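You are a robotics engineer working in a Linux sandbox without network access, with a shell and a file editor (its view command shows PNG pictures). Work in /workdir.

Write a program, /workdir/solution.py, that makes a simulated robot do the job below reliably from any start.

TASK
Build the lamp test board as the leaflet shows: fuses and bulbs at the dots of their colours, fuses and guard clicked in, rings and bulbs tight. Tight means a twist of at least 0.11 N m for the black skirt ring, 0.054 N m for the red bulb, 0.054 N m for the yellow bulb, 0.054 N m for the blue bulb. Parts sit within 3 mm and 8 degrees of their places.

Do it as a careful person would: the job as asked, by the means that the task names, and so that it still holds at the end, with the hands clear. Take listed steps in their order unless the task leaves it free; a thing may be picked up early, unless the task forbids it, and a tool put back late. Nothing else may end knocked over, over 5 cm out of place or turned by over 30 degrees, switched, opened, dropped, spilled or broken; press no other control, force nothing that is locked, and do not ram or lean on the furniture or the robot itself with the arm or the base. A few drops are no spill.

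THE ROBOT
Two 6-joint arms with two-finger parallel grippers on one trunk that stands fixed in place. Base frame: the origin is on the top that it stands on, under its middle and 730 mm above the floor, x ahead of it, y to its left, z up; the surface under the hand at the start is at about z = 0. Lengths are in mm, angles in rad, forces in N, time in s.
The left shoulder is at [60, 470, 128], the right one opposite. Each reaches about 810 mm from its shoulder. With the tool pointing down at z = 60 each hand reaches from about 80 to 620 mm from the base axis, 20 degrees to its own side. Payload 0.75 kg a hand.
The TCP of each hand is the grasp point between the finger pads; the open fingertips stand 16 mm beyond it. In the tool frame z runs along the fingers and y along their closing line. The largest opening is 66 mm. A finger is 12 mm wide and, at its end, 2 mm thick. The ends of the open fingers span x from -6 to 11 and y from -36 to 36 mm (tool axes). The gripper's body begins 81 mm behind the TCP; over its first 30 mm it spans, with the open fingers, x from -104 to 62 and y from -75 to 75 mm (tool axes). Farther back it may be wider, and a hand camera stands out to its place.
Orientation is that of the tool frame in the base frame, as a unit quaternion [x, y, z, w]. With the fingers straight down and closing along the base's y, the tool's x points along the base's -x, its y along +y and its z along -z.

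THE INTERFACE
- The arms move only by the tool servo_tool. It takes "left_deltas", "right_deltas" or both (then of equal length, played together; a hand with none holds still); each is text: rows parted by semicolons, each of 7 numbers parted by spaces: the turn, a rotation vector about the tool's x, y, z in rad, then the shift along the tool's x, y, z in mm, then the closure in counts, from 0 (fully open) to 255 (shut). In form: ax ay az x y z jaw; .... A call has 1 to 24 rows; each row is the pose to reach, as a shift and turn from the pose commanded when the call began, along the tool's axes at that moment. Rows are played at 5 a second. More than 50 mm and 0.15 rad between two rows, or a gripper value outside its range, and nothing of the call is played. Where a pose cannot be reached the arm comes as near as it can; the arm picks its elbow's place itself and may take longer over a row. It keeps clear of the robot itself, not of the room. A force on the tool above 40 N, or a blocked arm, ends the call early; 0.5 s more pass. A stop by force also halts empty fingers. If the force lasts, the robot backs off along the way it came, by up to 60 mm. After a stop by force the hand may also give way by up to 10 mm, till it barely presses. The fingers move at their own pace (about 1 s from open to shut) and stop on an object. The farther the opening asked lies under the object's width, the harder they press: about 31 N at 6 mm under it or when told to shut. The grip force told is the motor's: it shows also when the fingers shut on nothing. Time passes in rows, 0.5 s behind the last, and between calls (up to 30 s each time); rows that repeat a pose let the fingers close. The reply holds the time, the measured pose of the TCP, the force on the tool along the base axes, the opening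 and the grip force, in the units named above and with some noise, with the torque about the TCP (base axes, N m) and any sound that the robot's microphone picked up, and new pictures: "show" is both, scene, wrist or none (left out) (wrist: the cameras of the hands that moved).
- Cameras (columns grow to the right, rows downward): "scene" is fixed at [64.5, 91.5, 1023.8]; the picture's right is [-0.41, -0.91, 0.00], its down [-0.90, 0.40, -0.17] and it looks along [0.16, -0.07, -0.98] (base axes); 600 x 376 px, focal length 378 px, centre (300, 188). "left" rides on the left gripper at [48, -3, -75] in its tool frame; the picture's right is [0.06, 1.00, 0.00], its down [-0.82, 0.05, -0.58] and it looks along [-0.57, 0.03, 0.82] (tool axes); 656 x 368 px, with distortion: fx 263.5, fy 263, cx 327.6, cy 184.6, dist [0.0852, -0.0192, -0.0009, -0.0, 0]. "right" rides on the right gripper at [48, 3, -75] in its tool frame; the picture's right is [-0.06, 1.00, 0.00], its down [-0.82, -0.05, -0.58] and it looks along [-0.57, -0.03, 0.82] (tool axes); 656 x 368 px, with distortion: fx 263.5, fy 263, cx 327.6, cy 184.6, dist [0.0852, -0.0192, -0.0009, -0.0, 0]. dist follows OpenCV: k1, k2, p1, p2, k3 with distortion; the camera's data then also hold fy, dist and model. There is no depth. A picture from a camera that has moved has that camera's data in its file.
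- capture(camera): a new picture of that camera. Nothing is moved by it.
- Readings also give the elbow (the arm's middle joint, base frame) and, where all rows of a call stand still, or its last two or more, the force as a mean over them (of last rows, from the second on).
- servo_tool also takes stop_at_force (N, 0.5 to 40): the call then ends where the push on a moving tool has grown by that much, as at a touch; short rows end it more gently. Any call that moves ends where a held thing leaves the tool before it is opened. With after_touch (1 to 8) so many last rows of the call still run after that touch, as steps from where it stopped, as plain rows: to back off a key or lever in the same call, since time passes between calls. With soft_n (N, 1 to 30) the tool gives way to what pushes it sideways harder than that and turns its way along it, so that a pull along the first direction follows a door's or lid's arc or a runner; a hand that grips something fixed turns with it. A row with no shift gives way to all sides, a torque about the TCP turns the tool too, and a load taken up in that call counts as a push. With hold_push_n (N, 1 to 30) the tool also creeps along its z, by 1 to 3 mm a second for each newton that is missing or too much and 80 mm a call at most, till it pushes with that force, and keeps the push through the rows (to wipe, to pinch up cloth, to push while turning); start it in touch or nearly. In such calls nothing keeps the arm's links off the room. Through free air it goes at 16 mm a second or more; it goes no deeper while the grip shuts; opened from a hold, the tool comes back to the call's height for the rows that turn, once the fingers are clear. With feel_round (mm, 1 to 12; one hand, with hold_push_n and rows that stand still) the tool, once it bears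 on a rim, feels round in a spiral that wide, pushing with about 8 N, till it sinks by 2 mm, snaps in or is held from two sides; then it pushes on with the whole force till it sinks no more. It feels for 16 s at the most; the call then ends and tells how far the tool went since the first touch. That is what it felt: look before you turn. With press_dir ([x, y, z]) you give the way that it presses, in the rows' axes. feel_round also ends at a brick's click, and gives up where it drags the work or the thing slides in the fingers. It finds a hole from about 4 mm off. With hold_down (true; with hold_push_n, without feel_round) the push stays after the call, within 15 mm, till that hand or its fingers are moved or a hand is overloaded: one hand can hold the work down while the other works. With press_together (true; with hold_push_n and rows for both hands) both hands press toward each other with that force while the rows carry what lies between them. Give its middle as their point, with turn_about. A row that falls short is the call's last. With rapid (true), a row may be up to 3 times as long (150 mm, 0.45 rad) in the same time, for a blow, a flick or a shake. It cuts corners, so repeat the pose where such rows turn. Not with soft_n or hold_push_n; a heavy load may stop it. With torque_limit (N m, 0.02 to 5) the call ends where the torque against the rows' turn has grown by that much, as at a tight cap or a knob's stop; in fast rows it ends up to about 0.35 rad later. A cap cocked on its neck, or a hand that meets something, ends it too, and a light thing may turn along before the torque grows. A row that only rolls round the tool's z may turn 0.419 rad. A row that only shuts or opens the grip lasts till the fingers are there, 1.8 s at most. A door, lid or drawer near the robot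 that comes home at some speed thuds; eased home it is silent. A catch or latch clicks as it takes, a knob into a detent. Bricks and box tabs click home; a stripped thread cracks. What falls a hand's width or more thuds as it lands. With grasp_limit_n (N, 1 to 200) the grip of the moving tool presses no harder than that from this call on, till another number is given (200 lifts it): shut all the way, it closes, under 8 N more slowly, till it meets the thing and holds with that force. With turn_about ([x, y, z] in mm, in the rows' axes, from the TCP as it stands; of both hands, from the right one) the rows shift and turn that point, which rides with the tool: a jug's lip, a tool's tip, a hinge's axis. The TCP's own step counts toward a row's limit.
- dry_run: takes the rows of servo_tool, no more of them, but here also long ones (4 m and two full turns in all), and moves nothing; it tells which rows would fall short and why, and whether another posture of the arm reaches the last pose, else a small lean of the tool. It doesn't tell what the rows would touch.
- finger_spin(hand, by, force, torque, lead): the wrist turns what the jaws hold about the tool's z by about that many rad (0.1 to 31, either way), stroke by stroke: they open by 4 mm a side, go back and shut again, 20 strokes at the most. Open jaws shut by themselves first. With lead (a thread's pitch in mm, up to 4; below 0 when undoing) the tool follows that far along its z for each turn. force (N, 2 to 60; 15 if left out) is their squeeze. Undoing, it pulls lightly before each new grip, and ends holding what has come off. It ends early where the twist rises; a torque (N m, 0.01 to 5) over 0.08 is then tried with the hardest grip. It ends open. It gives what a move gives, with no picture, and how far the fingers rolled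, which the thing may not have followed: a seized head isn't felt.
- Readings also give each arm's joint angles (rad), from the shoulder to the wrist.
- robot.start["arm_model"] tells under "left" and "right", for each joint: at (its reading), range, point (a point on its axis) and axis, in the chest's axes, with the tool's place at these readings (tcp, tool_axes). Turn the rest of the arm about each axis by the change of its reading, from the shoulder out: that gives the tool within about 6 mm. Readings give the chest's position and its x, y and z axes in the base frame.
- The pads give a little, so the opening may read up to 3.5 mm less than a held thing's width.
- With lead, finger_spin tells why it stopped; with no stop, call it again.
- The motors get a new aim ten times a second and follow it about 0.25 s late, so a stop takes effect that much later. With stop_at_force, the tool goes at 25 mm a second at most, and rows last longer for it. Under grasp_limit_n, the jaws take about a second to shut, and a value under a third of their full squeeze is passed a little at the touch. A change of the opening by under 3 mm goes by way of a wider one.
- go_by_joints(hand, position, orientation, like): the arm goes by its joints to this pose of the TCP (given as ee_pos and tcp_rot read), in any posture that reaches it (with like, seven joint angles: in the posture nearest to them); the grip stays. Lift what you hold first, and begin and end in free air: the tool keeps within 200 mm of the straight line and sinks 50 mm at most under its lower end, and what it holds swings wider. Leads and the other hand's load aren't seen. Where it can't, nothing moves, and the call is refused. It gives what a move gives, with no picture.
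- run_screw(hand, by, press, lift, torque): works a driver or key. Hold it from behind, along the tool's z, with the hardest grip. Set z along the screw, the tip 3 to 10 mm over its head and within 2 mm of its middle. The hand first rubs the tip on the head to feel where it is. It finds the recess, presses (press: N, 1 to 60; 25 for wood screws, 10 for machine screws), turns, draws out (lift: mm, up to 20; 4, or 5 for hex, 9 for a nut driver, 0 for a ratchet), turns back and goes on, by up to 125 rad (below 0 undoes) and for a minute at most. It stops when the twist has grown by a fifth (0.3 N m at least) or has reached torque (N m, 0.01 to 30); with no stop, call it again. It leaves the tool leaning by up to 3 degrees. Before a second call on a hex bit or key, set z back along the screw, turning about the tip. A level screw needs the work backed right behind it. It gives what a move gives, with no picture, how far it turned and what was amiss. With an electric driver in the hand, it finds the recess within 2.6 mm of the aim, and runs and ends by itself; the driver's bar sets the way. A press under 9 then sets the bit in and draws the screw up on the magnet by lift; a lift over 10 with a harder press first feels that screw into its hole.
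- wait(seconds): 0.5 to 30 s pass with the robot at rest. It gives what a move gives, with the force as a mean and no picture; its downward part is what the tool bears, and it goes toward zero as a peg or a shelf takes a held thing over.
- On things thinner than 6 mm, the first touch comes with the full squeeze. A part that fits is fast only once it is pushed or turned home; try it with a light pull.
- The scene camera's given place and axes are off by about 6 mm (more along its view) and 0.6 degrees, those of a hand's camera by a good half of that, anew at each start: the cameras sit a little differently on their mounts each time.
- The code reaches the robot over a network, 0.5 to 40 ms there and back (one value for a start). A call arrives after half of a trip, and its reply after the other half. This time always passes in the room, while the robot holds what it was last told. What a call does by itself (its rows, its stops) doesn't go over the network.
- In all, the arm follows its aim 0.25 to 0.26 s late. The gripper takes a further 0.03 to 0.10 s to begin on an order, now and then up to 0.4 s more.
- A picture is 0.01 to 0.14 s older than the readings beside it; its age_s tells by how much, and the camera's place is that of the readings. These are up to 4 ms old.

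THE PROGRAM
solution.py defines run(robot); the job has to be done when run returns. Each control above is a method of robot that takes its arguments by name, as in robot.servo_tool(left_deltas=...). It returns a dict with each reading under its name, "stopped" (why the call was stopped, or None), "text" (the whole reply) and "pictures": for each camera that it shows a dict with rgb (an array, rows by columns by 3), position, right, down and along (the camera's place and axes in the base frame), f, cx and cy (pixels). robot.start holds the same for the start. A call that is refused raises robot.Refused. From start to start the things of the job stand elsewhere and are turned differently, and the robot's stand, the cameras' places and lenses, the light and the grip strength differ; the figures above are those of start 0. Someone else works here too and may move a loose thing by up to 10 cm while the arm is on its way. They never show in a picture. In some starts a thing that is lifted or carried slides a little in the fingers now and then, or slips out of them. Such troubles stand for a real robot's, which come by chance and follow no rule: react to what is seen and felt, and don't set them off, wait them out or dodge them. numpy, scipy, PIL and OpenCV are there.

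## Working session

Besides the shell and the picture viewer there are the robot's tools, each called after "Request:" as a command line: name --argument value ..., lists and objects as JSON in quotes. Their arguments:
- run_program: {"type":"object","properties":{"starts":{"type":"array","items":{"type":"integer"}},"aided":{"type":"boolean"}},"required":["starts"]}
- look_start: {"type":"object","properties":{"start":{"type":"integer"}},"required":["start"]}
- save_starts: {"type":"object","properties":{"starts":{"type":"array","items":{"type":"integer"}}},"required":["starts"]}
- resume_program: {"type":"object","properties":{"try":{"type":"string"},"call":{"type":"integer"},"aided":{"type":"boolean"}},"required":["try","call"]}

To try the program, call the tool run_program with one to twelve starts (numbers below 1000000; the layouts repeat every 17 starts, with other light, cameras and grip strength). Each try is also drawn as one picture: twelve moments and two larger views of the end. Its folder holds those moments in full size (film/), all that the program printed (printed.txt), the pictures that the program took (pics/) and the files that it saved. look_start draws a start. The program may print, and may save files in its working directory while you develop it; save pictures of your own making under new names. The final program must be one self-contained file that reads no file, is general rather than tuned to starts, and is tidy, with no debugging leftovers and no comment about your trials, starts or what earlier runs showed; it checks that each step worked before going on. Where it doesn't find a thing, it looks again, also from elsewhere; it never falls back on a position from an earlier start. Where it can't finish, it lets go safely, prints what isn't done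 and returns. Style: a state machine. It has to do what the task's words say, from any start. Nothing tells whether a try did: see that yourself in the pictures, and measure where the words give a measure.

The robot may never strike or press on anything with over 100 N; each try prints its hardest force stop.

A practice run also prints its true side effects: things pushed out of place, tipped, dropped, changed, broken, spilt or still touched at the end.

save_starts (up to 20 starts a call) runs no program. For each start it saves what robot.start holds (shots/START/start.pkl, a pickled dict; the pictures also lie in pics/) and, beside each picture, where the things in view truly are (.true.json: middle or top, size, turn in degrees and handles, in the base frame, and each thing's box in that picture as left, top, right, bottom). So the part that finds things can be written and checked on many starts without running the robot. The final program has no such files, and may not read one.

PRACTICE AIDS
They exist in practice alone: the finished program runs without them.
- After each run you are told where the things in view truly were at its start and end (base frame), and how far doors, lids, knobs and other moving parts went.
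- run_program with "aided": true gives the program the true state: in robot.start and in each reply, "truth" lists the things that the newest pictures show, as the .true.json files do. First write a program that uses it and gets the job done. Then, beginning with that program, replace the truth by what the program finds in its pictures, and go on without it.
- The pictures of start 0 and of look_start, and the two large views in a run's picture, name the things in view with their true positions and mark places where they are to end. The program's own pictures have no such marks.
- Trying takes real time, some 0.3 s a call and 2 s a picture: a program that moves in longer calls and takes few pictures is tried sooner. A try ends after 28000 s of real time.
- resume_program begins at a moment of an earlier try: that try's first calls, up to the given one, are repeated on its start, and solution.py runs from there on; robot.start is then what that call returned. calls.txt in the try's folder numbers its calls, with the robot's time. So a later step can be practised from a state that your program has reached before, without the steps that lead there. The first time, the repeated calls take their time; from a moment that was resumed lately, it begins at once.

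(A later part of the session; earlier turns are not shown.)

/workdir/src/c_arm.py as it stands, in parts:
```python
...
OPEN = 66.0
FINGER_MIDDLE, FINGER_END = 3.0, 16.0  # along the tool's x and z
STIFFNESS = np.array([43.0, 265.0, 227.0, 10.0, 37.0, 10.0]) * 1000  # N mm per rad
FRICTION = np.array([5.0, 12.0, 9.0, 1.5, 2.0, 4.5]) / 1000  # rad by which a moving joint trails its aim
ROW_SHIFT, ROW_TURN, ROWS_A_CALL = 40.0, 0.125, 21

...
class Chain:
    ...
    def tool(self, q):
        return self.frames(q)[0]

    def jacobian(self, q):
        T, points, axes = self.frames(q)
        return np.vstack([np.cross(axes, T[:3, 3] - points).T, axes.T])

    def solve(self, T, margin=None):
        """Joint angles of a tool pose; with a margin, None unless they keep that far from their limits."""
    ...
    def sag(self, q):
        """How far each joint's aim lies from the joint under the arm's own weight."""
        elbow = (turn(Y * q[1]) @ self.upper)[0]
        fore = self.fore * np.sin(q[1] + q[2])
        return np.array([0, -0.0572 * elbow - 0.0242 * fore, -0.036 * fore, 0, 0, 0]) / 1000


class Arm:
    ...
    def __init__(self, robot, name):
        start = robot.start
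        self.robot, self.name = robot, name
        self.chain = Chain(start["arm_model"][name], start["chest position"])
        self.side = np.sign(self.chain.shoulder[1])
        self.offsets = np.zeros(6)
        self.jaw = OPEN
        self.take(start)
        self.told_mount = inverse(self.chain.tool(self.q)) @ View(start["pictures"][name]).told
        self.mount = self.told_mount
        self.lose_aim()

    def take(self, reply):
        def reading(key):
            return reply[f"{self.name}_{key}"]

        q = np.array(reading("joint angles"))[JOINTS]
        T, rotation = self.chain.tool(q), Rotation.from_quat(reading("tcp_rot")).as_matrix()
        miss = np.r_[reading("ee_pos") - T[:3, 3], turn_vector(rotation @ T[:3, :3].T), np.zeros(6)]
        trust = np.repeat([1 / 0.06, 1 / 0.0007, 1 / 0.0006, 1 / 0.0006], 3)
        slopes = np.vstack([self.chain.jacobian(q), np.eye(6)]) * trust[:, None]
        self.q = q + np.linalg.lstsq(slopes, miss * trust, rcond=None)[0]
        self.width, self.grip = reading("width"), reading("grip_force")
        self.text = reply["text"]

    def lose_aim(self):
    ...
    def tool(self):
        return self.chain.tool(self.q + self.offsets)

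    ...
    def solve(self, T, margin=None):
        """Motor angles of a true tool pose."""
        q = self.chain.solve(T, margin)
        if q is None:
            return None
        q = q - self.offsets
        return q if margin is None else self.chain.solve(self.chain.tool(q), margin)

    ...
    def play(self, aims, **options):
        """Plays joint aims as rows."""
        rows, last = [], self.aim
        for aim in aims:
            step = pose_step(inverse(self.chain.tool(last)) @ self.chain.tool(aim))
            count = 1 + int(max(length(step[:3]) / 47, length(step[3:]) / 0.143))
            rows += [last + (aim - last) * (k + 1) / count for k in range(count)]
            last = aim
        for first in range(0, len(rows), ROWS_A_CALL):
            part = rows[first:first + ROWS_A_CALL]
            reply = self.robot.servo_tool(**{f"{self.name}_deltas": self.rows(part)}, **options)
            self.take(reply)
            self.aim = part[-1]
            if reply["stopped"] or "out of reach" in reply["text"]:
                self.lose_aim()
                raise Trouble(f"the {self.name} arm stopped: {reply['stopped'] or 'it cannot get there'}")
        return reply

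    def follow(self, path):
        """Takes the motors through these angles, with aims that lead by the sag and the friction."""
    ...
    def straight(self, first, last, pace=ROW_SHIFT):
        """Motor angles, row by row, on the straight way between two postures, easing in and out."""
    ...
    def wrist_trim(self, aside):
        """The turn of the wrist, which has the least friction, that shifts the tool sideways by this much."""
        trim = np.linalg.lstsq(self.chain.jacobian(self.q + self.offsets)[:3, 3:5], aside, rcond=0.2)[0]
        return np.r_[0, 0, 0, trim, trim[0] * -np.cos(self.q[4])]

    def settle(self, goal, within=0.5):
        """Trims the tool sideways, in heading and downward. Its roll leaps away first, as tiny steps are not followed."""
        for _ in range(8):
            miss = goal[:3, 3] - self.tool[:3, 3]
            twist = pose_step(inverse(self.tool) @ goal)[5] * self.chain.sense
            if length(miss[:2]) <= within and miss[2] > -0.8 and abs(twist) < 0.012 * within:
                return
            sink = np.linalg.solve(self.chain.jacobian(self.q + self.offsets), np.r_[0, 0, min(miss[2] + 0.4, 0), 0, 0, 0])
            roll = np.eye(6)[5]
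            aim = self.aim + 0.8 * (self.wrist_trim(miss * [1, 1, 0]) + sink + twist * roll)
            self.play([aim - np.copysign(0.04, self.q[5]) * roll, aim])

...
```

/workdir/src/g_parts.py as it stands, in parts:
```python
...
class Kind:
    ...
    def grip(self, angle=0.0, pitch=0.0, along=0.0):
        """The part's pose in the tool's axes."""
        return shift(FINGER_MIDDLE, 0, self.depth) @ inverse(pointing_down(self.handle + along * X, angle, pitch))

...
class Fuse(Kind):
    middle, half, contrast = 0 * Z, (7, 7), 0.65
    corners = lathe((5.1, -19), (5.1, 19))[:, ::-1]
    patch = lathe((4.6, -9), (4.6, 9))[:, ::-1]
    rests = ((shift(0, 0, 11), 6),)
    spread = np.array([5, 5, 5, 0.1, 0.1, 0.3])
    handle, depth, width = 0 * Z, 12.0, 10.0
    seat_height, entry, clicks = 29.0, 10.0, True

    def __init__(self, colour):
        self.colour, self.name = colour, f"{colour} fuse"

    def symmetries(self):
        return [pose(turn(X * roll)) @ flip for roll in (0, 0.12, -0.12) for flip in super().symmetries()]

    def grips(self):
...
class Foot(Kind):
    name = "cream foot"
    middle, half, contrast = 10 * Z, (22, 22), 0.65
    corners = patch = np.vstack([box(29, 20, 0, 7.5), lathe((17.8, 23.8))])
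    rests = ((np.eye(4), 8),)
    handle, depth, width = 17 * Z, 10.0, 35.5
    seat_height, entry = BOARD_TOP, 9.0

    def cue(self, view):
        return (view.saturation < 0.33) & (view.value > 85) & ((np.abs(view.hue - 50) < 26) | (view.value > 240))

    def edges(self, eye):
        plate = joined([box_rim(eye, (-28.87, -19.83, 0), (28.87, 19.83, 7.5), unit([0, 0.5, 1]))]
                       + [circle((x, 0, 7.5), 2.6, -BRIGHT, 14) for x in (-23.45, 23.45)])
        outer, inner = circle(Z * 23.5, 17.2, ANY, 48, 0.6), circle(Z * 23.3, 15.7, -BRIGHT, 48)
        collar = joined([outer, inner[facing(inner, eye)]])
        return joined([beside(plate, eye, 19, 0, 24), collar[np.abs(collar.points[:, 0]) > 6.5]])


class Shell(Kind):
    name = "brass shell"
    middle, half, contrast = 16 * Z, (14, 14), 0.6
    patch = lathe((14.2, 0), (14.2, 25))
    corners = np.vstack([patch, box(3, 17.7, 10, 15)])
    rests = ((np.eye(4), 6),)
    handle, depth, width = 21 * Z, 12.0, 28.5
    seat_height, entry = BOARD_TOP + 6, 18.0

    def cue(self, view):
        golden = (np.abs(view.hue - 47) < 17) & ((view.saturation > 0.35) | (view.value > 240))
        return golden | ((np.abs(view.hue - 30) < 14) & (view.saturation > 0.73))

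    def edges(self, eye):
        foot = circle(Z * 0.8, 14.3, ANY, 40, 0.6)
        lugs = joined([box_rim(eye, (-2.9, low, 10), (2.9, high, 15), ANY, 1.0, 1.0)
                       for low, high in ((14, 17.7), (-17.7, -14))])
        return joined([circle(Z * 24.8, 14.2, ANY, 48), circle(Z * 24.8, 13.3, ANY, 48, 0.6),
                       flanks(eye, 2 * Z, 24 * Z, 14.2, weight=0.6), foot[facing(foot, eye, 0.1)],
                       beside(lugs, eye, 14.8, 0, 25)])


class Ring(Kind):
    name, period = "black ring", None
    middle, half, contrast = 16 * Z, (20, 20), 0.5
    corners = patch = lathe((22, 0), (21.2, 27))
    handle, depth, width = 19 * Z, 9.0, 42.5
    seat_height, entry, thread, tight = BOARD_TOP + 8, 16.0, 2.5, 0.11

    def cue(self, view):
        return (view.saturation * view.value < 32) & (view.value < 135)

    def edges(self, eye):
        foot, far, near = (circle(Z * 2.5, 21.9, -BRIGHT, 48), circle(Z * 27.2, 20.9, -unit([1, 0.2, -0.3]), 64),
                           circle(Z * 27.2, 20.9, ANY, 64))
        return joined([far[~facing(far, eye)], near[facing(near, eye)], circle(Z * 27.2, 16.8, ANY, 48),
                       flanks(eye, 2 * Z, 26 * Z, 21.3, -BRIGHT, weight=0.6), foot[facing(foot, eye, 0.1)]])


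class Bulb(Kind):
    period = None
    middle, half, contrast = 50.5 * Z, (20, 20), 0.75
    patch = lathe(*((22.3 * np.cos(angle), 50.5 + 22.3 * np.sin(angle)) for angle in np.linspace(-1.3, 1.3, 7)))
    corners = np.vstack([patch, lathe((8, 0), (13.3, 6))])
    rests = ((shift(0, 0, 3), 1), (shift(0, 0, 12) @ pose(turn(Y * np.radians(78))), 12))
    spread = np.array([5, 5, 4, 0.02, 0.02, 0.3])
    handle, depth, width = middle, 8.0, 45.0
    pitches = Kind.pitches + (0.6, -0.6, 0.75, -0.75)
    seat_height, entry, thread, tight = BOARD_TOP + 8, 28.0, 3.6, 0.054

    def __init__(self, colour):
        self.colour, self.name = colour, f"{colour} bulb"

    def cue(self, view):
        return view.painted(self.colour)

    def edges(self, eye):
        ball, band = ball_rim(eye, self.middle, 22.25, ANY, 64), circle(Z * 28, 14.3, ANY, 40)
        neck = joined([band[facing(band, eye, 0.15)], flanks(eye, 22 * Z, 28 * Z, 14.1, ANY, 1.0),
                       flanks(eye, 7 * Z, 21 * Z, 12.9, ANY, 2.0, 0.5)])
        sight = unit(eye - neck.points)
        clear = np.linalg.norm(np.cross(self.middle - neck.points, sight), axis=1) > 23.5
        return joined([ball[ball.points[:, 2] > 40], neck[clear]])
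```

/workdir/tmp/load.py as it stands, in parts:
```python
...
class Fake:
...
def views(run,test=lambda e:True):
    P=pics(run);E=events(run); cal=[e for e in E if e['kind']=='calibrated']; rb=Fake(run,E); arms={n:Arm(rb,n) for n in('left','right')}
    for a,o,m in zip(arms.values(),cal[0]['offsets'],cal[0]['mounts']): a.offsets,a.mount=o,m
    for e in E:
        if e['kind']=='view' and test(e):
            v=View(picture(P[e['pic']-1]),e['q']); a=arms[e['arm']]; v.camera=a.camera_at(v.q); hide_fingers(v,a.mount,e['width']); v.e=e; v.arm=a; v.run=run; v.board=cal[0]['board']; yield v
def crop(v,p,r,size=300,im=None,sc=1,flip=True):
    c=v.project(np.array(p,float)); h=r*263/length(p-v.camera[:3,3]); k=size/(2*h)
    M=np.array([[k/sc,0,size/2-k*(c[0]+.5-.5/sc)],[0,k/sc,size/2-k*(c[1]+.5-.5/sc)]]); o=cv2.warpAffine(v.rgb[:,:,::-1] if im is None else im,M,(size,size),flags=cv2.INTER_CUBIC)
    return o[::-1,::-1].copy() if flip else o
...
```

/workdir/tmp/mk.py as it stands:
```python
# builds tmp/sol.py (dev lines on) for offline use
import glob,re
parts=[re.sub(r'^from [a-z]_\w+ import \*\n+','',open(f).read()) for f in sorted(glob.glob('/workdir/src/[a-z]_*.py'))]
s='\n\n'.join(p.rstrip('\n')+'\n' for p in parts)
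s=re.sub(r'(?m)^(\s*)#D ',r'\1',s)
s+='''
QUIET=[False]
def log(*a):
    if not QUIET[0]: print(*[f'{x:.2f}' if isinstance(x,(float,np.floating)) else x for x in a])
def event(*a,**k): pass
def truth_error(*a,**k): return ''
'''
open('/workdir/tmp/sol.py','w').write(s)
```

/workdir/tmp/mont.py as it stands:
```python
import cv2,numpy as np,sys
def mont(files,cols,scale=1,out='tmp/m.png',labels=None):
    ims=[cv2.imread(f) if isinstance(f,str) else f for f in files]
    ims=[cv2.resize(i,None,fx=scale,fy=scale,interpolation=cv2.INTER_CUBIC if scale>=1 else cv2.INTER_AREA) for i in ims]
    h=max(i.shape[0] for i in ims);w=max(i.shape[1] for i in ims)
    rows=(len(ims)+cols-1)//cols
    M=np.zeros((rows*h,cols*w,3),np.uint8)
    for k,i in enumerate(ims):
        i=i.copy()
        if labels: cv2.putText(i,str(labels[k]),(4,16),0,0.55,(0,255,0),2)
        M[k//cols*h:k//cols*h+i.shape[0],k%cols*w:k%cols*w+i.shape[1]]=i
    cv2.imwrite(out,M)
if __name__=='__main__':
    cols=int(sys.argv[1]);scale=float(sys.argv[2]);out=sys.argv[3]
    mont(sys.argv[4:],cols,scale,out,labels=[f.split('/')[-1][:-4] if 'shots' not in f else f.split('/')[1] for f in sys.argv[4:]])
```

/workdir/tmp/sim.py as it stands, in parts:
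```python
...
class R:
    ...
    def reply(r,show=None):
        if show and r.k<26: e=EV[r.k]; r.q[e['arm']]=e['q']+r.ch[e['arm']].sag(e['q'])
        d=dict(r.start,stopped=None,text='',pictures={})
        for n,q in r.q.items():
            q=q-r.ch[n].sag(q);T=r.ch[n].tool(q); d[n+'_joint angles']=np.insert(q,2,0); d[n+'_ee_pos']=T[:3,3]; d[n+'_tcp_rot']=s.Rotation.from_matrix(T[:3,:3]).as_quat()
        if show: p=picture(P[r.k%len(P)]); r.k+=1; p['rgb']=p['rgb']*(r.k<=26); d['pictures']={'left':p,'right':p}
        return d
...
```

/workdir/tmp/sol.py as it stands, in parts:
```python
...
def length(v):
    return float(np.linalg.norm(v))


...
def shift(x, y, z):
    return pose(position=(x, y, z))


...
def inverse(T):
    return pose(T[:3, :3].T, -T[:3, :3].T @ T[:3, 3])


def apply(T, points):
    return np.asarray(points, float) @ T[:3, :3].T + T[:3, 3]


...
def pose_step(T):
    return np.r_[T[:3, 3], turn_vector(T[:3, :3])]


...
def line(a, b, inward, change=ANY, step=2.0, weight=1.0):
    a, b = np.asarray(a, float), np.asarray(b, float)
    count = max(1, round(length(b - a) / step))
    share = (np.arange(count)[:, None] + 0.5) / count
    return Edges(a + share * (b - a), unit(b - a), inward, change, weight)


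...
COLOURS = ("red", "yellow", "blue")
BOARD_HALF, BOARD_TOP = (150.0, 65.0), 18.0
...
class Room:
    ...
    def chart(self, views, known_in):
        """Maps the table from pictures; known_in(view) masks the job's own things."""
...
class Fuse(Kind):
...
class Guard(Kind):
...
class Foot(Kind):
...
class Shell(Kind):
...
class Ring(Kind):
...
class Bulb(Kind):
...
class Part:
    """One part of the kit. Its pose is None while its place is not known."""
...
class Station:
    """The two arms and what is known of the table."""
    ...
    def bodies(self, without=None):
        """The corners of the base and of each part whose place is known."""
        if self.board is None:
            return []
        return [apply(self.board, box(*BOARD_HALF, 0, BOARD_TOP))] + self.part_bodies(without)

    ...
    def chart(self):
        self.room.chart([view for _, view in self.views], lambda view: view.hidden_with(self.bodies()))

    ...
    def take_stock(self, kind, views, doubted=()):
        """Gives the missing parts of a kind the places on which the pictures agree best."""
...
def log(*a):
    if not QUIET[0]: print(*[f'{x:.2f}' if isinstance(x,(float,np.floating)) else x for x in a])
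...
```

View /workdir/tmp/a.png

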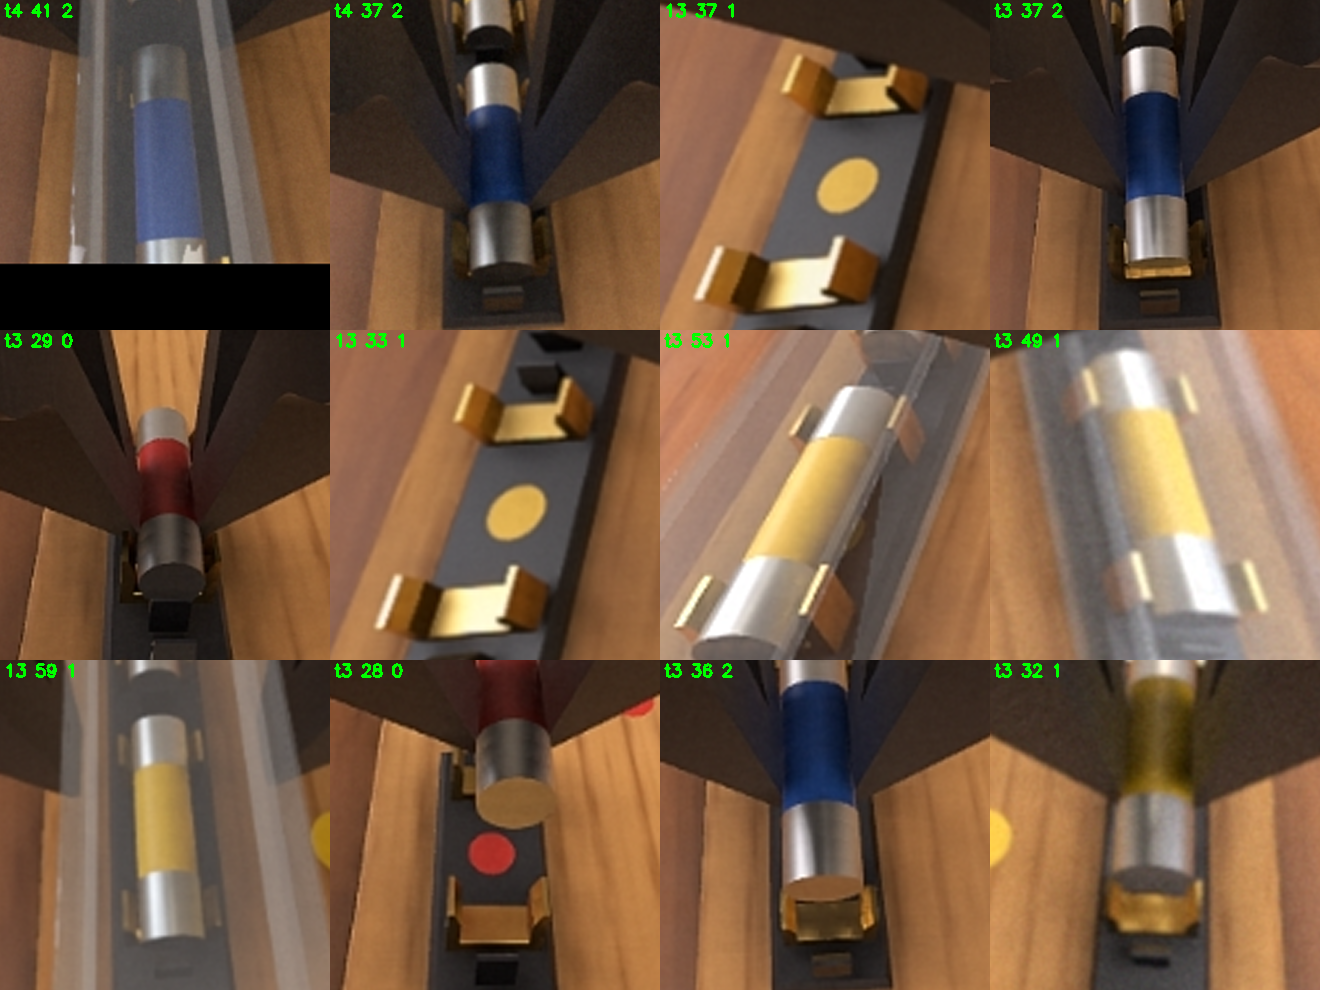

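```bash
cd /workdir && cat > tmp/v.py <<'EOF'
from load import *
ims=[]
for run in ('runs/009_start4','runs/009_start3','runs/009_start13','runs/008_start7','runs/008_start8','runs/008_start0'):
    V=list(views(run,lambda e:e['pic']<=26)); fuses=[Fuse(c) for c in COLOURS]; bulbs=[Bulb(c) for c in COLOURS]; guard,foot,shell,ring=Guard(),Foot(),Shell(),Ring()
    S=Station(Fake(run),[Part(k) for k in fuses+bulbs+[guard]+[foot,shell,ring]*3]); S.board=V[0].board; S.views=[(v.arm,v) for v in V]
    for k in bulbs+[ring,foot,shell]+fuses+[guard]: S.take_stock(k,V[:10]+V[12::4])
    S.chart(); d=S.room.depth
    im=np.dstack([np.where(d<0,120+np.minimum(S.room.bare,40)*3,0),np.where(d<0,160,0),np.where(d>0,90+np.minimum(d,50)*3,60)]).astype(np.uint8); im=cv2.resize(im,None,fx=2,fy=2,interpolation=0)
    for b in S.bodies(): cv2.polylines(im,[cv2.convexHull(((b[:,:2]-S.room.CORNER)/2)[:,::-1].astype(np.int32).copy())],True,(255,255,255),1)
    ims.append(im[::-1,::-1].copy())
mont(ims,2,1,'tmp/a.png')
EOF
rm -f tmp/a.png; time python3 tmp/v.py
```

```text
stock red bulb 0.88 0.50 0.44
stock yellow bulb 0.81 0.51 0.30
stock blue bulb 0.85 0.47 0.42
stock black ring 0.89 0.86 0.85 0.52 0.51
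stock cream foot 0.83 0.83 0.70 0.37
stock brass shell 0.84 0.77 0.76 0.65 0.55
stock red fuse 0.76 0.58 0.58
stock yellow fuse 0.80 0.44
stock blue fuse 0.77 0.70 0.64
stock clear guard 0.85
stock red bulb 0.78 0.54
stock yellow bulb 0.82 0.55
stock blue bulb 0.78 0.52 0.47
stock black ring 0.87 0.86 0.86 0.59 0.54
stock cream foot 0.81 0.79 0.79
stock brass shell 0.86 0.82 0.80 0.65 0.49
stock red fuse 0.75 0.56 0.56
stock yellow fuse 0.73 0.54
stock blue fuse 0.78 0.55 0.54
stock clear guard 0.85 0.61
stock red bulb 0.87 0.23
stock yellow bulb 0.83 0.31
stock blue bulb 0.86 0.36
stock black ring 0.85 0.85 0.84
stock cream foot 0.88 0.85 0.77 0.39
stock brass shell 0.84 0.83 0.78 0.53 0.50
stock red fuse 0.79 0.60 0.54
stock yellow fuse 0.83 0.41 0.32
stock blue fuse 0.74 0.56 0.50
stock clear guard 0.92 0.55 0.40
stock red bulb 0.84 0.39 0.34
stock yellow bulb 0.85 0.43 0.39
stock blue bulb 0.84 0.31 0.30
stock black ring 0.90 0.86 0.85
stock cream foot 0.88 0.87 0.79 0.53
stock brass shell 0.86 0.85 0.83 0.69 0.57
stock red fuse 0.80 0.66 0.57
stock yellow fuse 0.81 0.57
stock blue fuse 0.86 0.58 0.56
stock clear guard 0.88 0.39
stock red bulb 0.81 0.18
stock yellow bulb 0.83 0.35 0.26
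stock blue bulb 0.88 0.40
stock black ring 0.87 0.86 0.82 0.37
stock cream foot 0.81 0.79 0.73
stock brass shell 0.88 0.84 0.76 0.58 0.58
stock red fuse 0.78 0.65 0.61
stock yellow fuse 0.74 0.38 0.37
stock blue fuse 0.82 0.50 0.49
stock clear guard 0.86 0.51 0.43
stock red bulb 0.80
stock yellow bulb 0.76 0.61 0.42
stock blue bulb 0.83 0.51
stock black ring 0.89 0.86 0.86
stock cream foot 0.80 0.79 0.77 0.45 0.37
stock brass shell 0.84 0.82 0.81 0.59 0.52
stock red fuse 0.70 0.58 0.56
stock yellow fuse 0.81 0.48
stock blue fuse 0.83 0.57 0.57
stock clear guard 0.88
real	2m29.941s
user	2m29.646s
sys	0m0.647s
```

View /workdir/tmp/a.png

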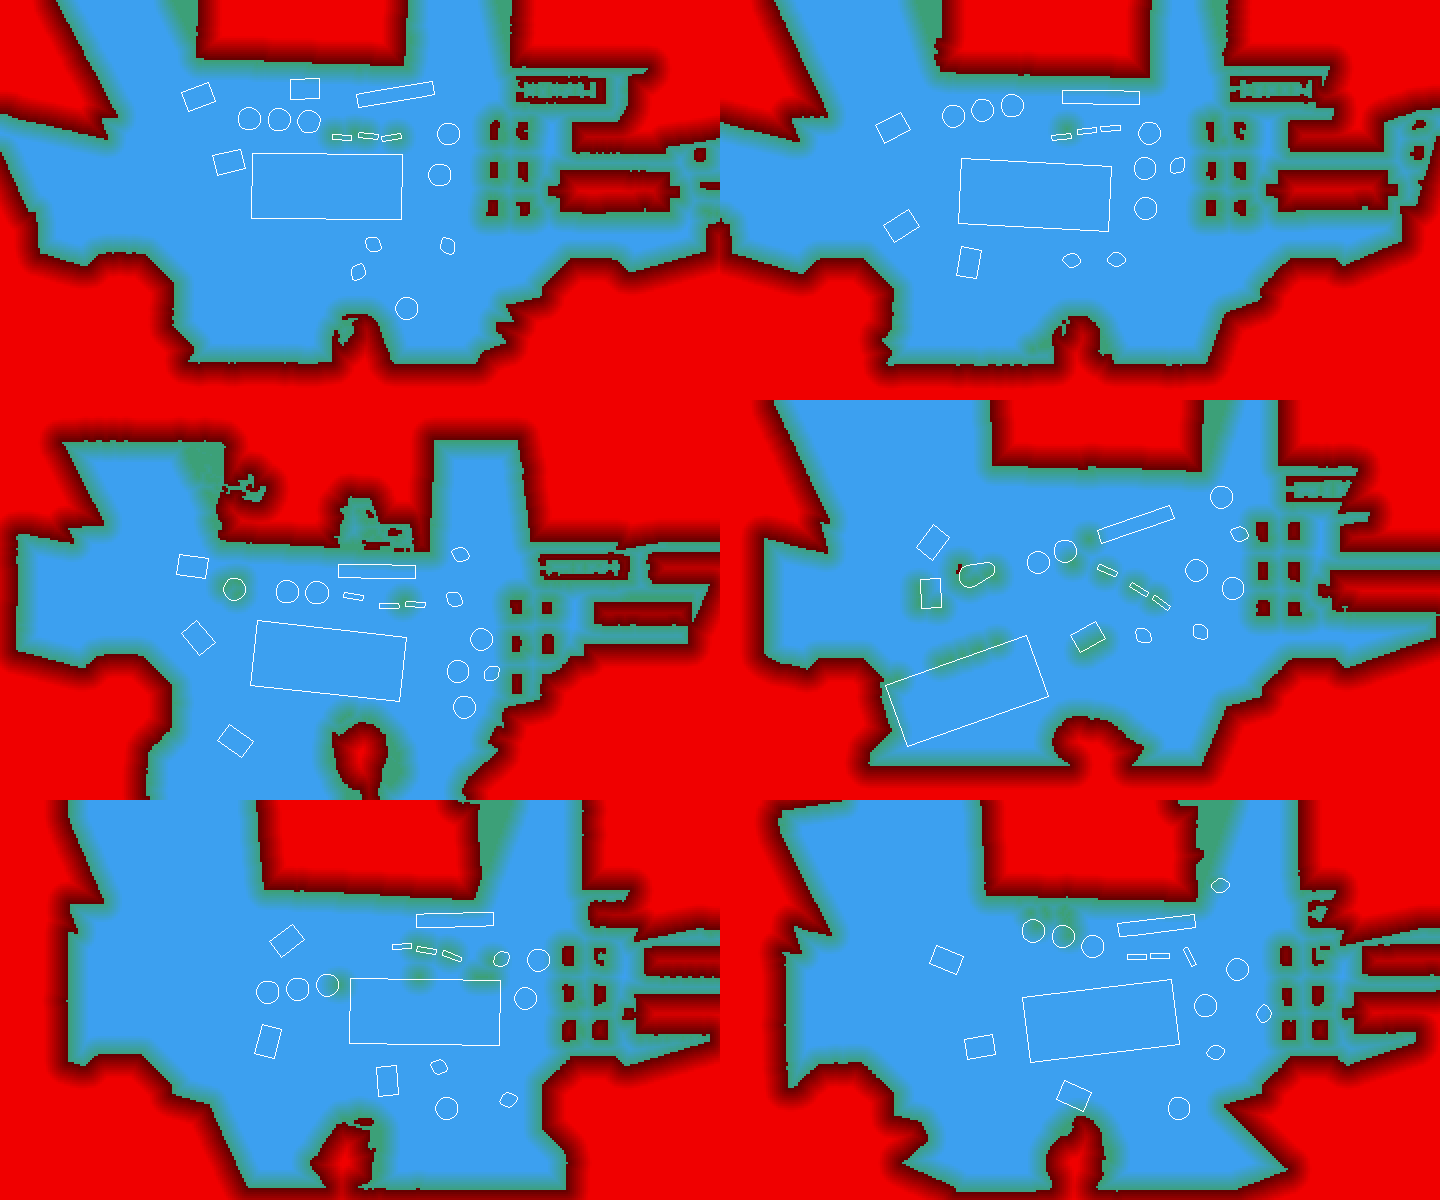

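```bash
cd /workdir && python3 - <<'EOF'
import re
s=open('src/c_arm.py').read()
i=s.index('    def settle(self, goal')
s=s[:i]+'''    def shoulder_way(self):
        """How the tool moves for each rad that the shoulder alone lowers it."""
        return self.chain.jacobian(self.q + self.offsets)[:3, 1]

    def aside(self, goal):
        """How far beside a goal the shoulder alone would lower the tool."""
        miss, way = goal[:3, 3] - self.tool[:3, 3], self.shoulder_way()
        return miss - way * miss[2] / way[2]

    def resting_aim(self, lead=0.0):
        """The aim with which the shoulder and the elbow stick where they are, or the shoulder leads by this much."""
        return np.r_[self.aim[0], (self.q + self.chain.sag(self.q))[1:3] + [lead, 0], self.aim[3:]]

    def trim(self, goal, within):
        """Trims the wrist till the shoulder would lower the tool onto the goal. Tiny steps need a leap of the roll."""
        for _ in range(7):
            miss, twist = self.aside(goal), pose_step(inverse(self.tool) @ goal)[5] * self.chain.sense
            if length(miss) <= within and abs(twist) < 0.014 * within:
                return
            aim = self.resting_aim() + 0.8 * (self.wrist_trim(miss) + twist * ROLL)
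            self.play([aim - np.copysign(0.04, self.q[5]) * ROLL, aim, aim])

    def line_up(self, goal, above, within):
        """Brings the tool so far above a goal that the shoulder alone can do the rest."""
        q = self.solve(goal)
        way = self.chain.jacobian(q + self.offsets)[:3, 1]
        self.follow(self.straight(self.q, q + np.eye(6)[1] * above / way[2], 25.0))
        self.trim(goal, within)

    def sink(self, height):
        """Lowers the tool by the shoulder alone, which shoves nothing aside. False if it comes to rest on something."""
        extra = 0.0
        for _ in range(8):
            before = self.tool[2, 3]
            if before < height + 0.9:
                break
            lead = min((height - before) / self.shoulder_way()[2] + extra, TOUCH)
            aim = self.resting_aim(SLIDING + lead)
            self.play([self.resting_aim(SLIDING + lead / 2), aim])
            if before - self.tool[2, 3] < 0.7:
                if lead == TOUCH:
                    return False
                extra += 0.003
        return self.tool[2, 3] < height + 0.9

    def rest(self):
        """Takes the push off the tool where it stands."""
        self.play([self.q + self.chain.sag(self.q)])
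        self.way = np.zeros(6)

    def press(self, force):
        """Pushes straight down on what the tool rests on."""
        lead = self.chain.jacobian(self.q + self.offsets)[2] * -force / STIFFNESS
        aim = self.q + self.chain.sag(self.q) + lead + np.eye(6)[1] * SLIDING * 0.6
        self.play([(self.aim + aim) / 2, aim, aim])

    def set_jaw(self, opening, squeeze=200):
        self.jaw = opening
        self.play([self.aim], grasp_limit_n=squeeze)

    def roll(self, angle, pace, **options):
        """Turns the last joint alone to this angle, by so many rad a row."""
        count = int(abs(angle - self.aim[5]) / pace) + 1
        self.play(list(np.linspace(self.aim, np.r_[self.aim[:5], angle], count + 1)[1:]), **options)
'''
s=s.replace('''ROW_SHIFT, ROW_TURN''','''SLIDING, TOUCH = 0.011, 0.014  # the shoulder's lead that lets it sink, and that on top of it for a light push
ROLL = np.eye(6)[5]
ROW_SHIFT, ROW_TURN''',1)
s=s.replace('''            count = 1 + int(max(length(step[:3]) / 47, length(step[3:]) / 0.143))
''','''            count = 1 + int(max(length(step[:3]) / 47, length(step[3:]) / (0.143 if length(step[:5]) > 1e-6 else 0.41)))
''')
s=s.replace('''        self.text = reply["text"]
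''','''        self.force, self.twist = np.array(reading("ft_force")), float(reading("torque") @ rotation[:, 2])
        self.stopped = reply.get("stopped")
        self.snaps += any(line.startswith("heard") and ("snap" in line or "click" in line) for line in reply["text"].splitlines())
''')
s=s.replace('''        self.jaw = OPEN
        self.take(start)''','''        self.jaw, self.snaps = OPEN, 0
        self.take(start)''')
s=s.replace("FINGER_MIDDLE, FINGER_END = 3.0, 16.0  # along the tool's x and z","FINGER_END = 16.0")
open('src/c_arm.py','w').write(s)

s=open('src/g_parts.py').read()
s=s.replace("shift(FINGER_MIDDLE, 0, self.depth)","shift(0.5 if self.thread else 2.0, 0, self.depth)")
s=s.replace("seat_height, entry, clicks = 29.0, 10.0, True","seat_height, entry, clicks = 31.0, 8.0, True")
s=s.replace("seat_height, entry = BOARD_TOP, 9.0","seat_height, entry = 19.0, 7.0")
s=s.replace("seat_height, entry = BOARD_TOP + 6, 18.0","seat_height, entry = 27.0, 16.0")
s=s.replace("BOARD_TOP + 8, 16.0, 2.5, 0.11","33.0, 19.0, 2.5, 0.11").replace("BOARD_TOP + 8, 28.0, 3.6, 0.054","35.0, 19.0, 3.6, 0.054")
open('src/g_parts.py','w').write(s)
EOF
grep -n "FINGER_MIDDLE" src/*.py; grep -h "out of reach\|stopped" runs/00[89]*/log.txt | cut -c1-420 | sed -E 's/^\[[^]]*\]//' | sort | uniq | awk 'NR%4==1' | head -8
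cat > tmp/v.py <<'EOF'
from load import *
ims=[]
for run in ('runs/009_start4','runs/009_start3','runs/009_start13'):
  L=open(run+'/log.txt').read().split('\n'); import re
  for k,l in enumerate(L):
    if 'PLAN brass shell' in l: p0=int(re.search(r' p(\d+)',l).group(1))
  for v in views(run,lambda e:p0<=e['pic']<=p0+3):
    T=v.e['tool']; d=v.e['pic']-p0
    p=apply(v.board,[0,24,35]) if d==0 else apply(T,[3,0,[0,60,25,20][d]])
    ims.append((crop(v,p,36,330),f"{run[-2:]} {v.e['pic']}"))
mont([i[0] for i in ims],4,1,'tmp/a.png',[i[1] for i in ims])
EOF
rm -f tmp/a.png; python3 tmp/v.py
```

```text
    raise Trouble(f"the {self.name} arm stopped: {reply['stopped']}")
   > finger_spin fingers rolled: 0.576 | strokes: 2 | stopped: the twist at the wrist rose to the torque asked for
   > servo_tool left hand out of reach, approached as far as the arm can: row 1 (row 1: joint 4 at its end (1 is at the shoulder); short by 4.0 mm and 0.035 rad)
   > servo_tool left hand out of reach, approached as far as the arm can: row 1 (row 1: joint 5 at its end (1 is at the shoulder); short by 20.0 mm and 0.14 rad)
   > servo_tool left hand out of reach, approached as far as the arm can: row 1 (row 1: the arm can't take that pose from this posture; short by 23.0 mm and 0.122 rad)
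   > servo_tool left hand out of reach, approached as far as the arm can: row 1 (row 1: the arm would meet the robot's body; short by 13.0 mm and 0.07 rad)
   > servo_tool left hand out of reach, approached as far as the arm can: row 1 (row 1: the arm would meet the robot's body; short by 25.0 mm and 0.14 rad)
   > servo_tool left hand out of reach, approached as far as the arm can: row 17 (row 17: joint 5 at its end (1 is at the shoulder); short by 27.0 mm and 0.122 rad)
```

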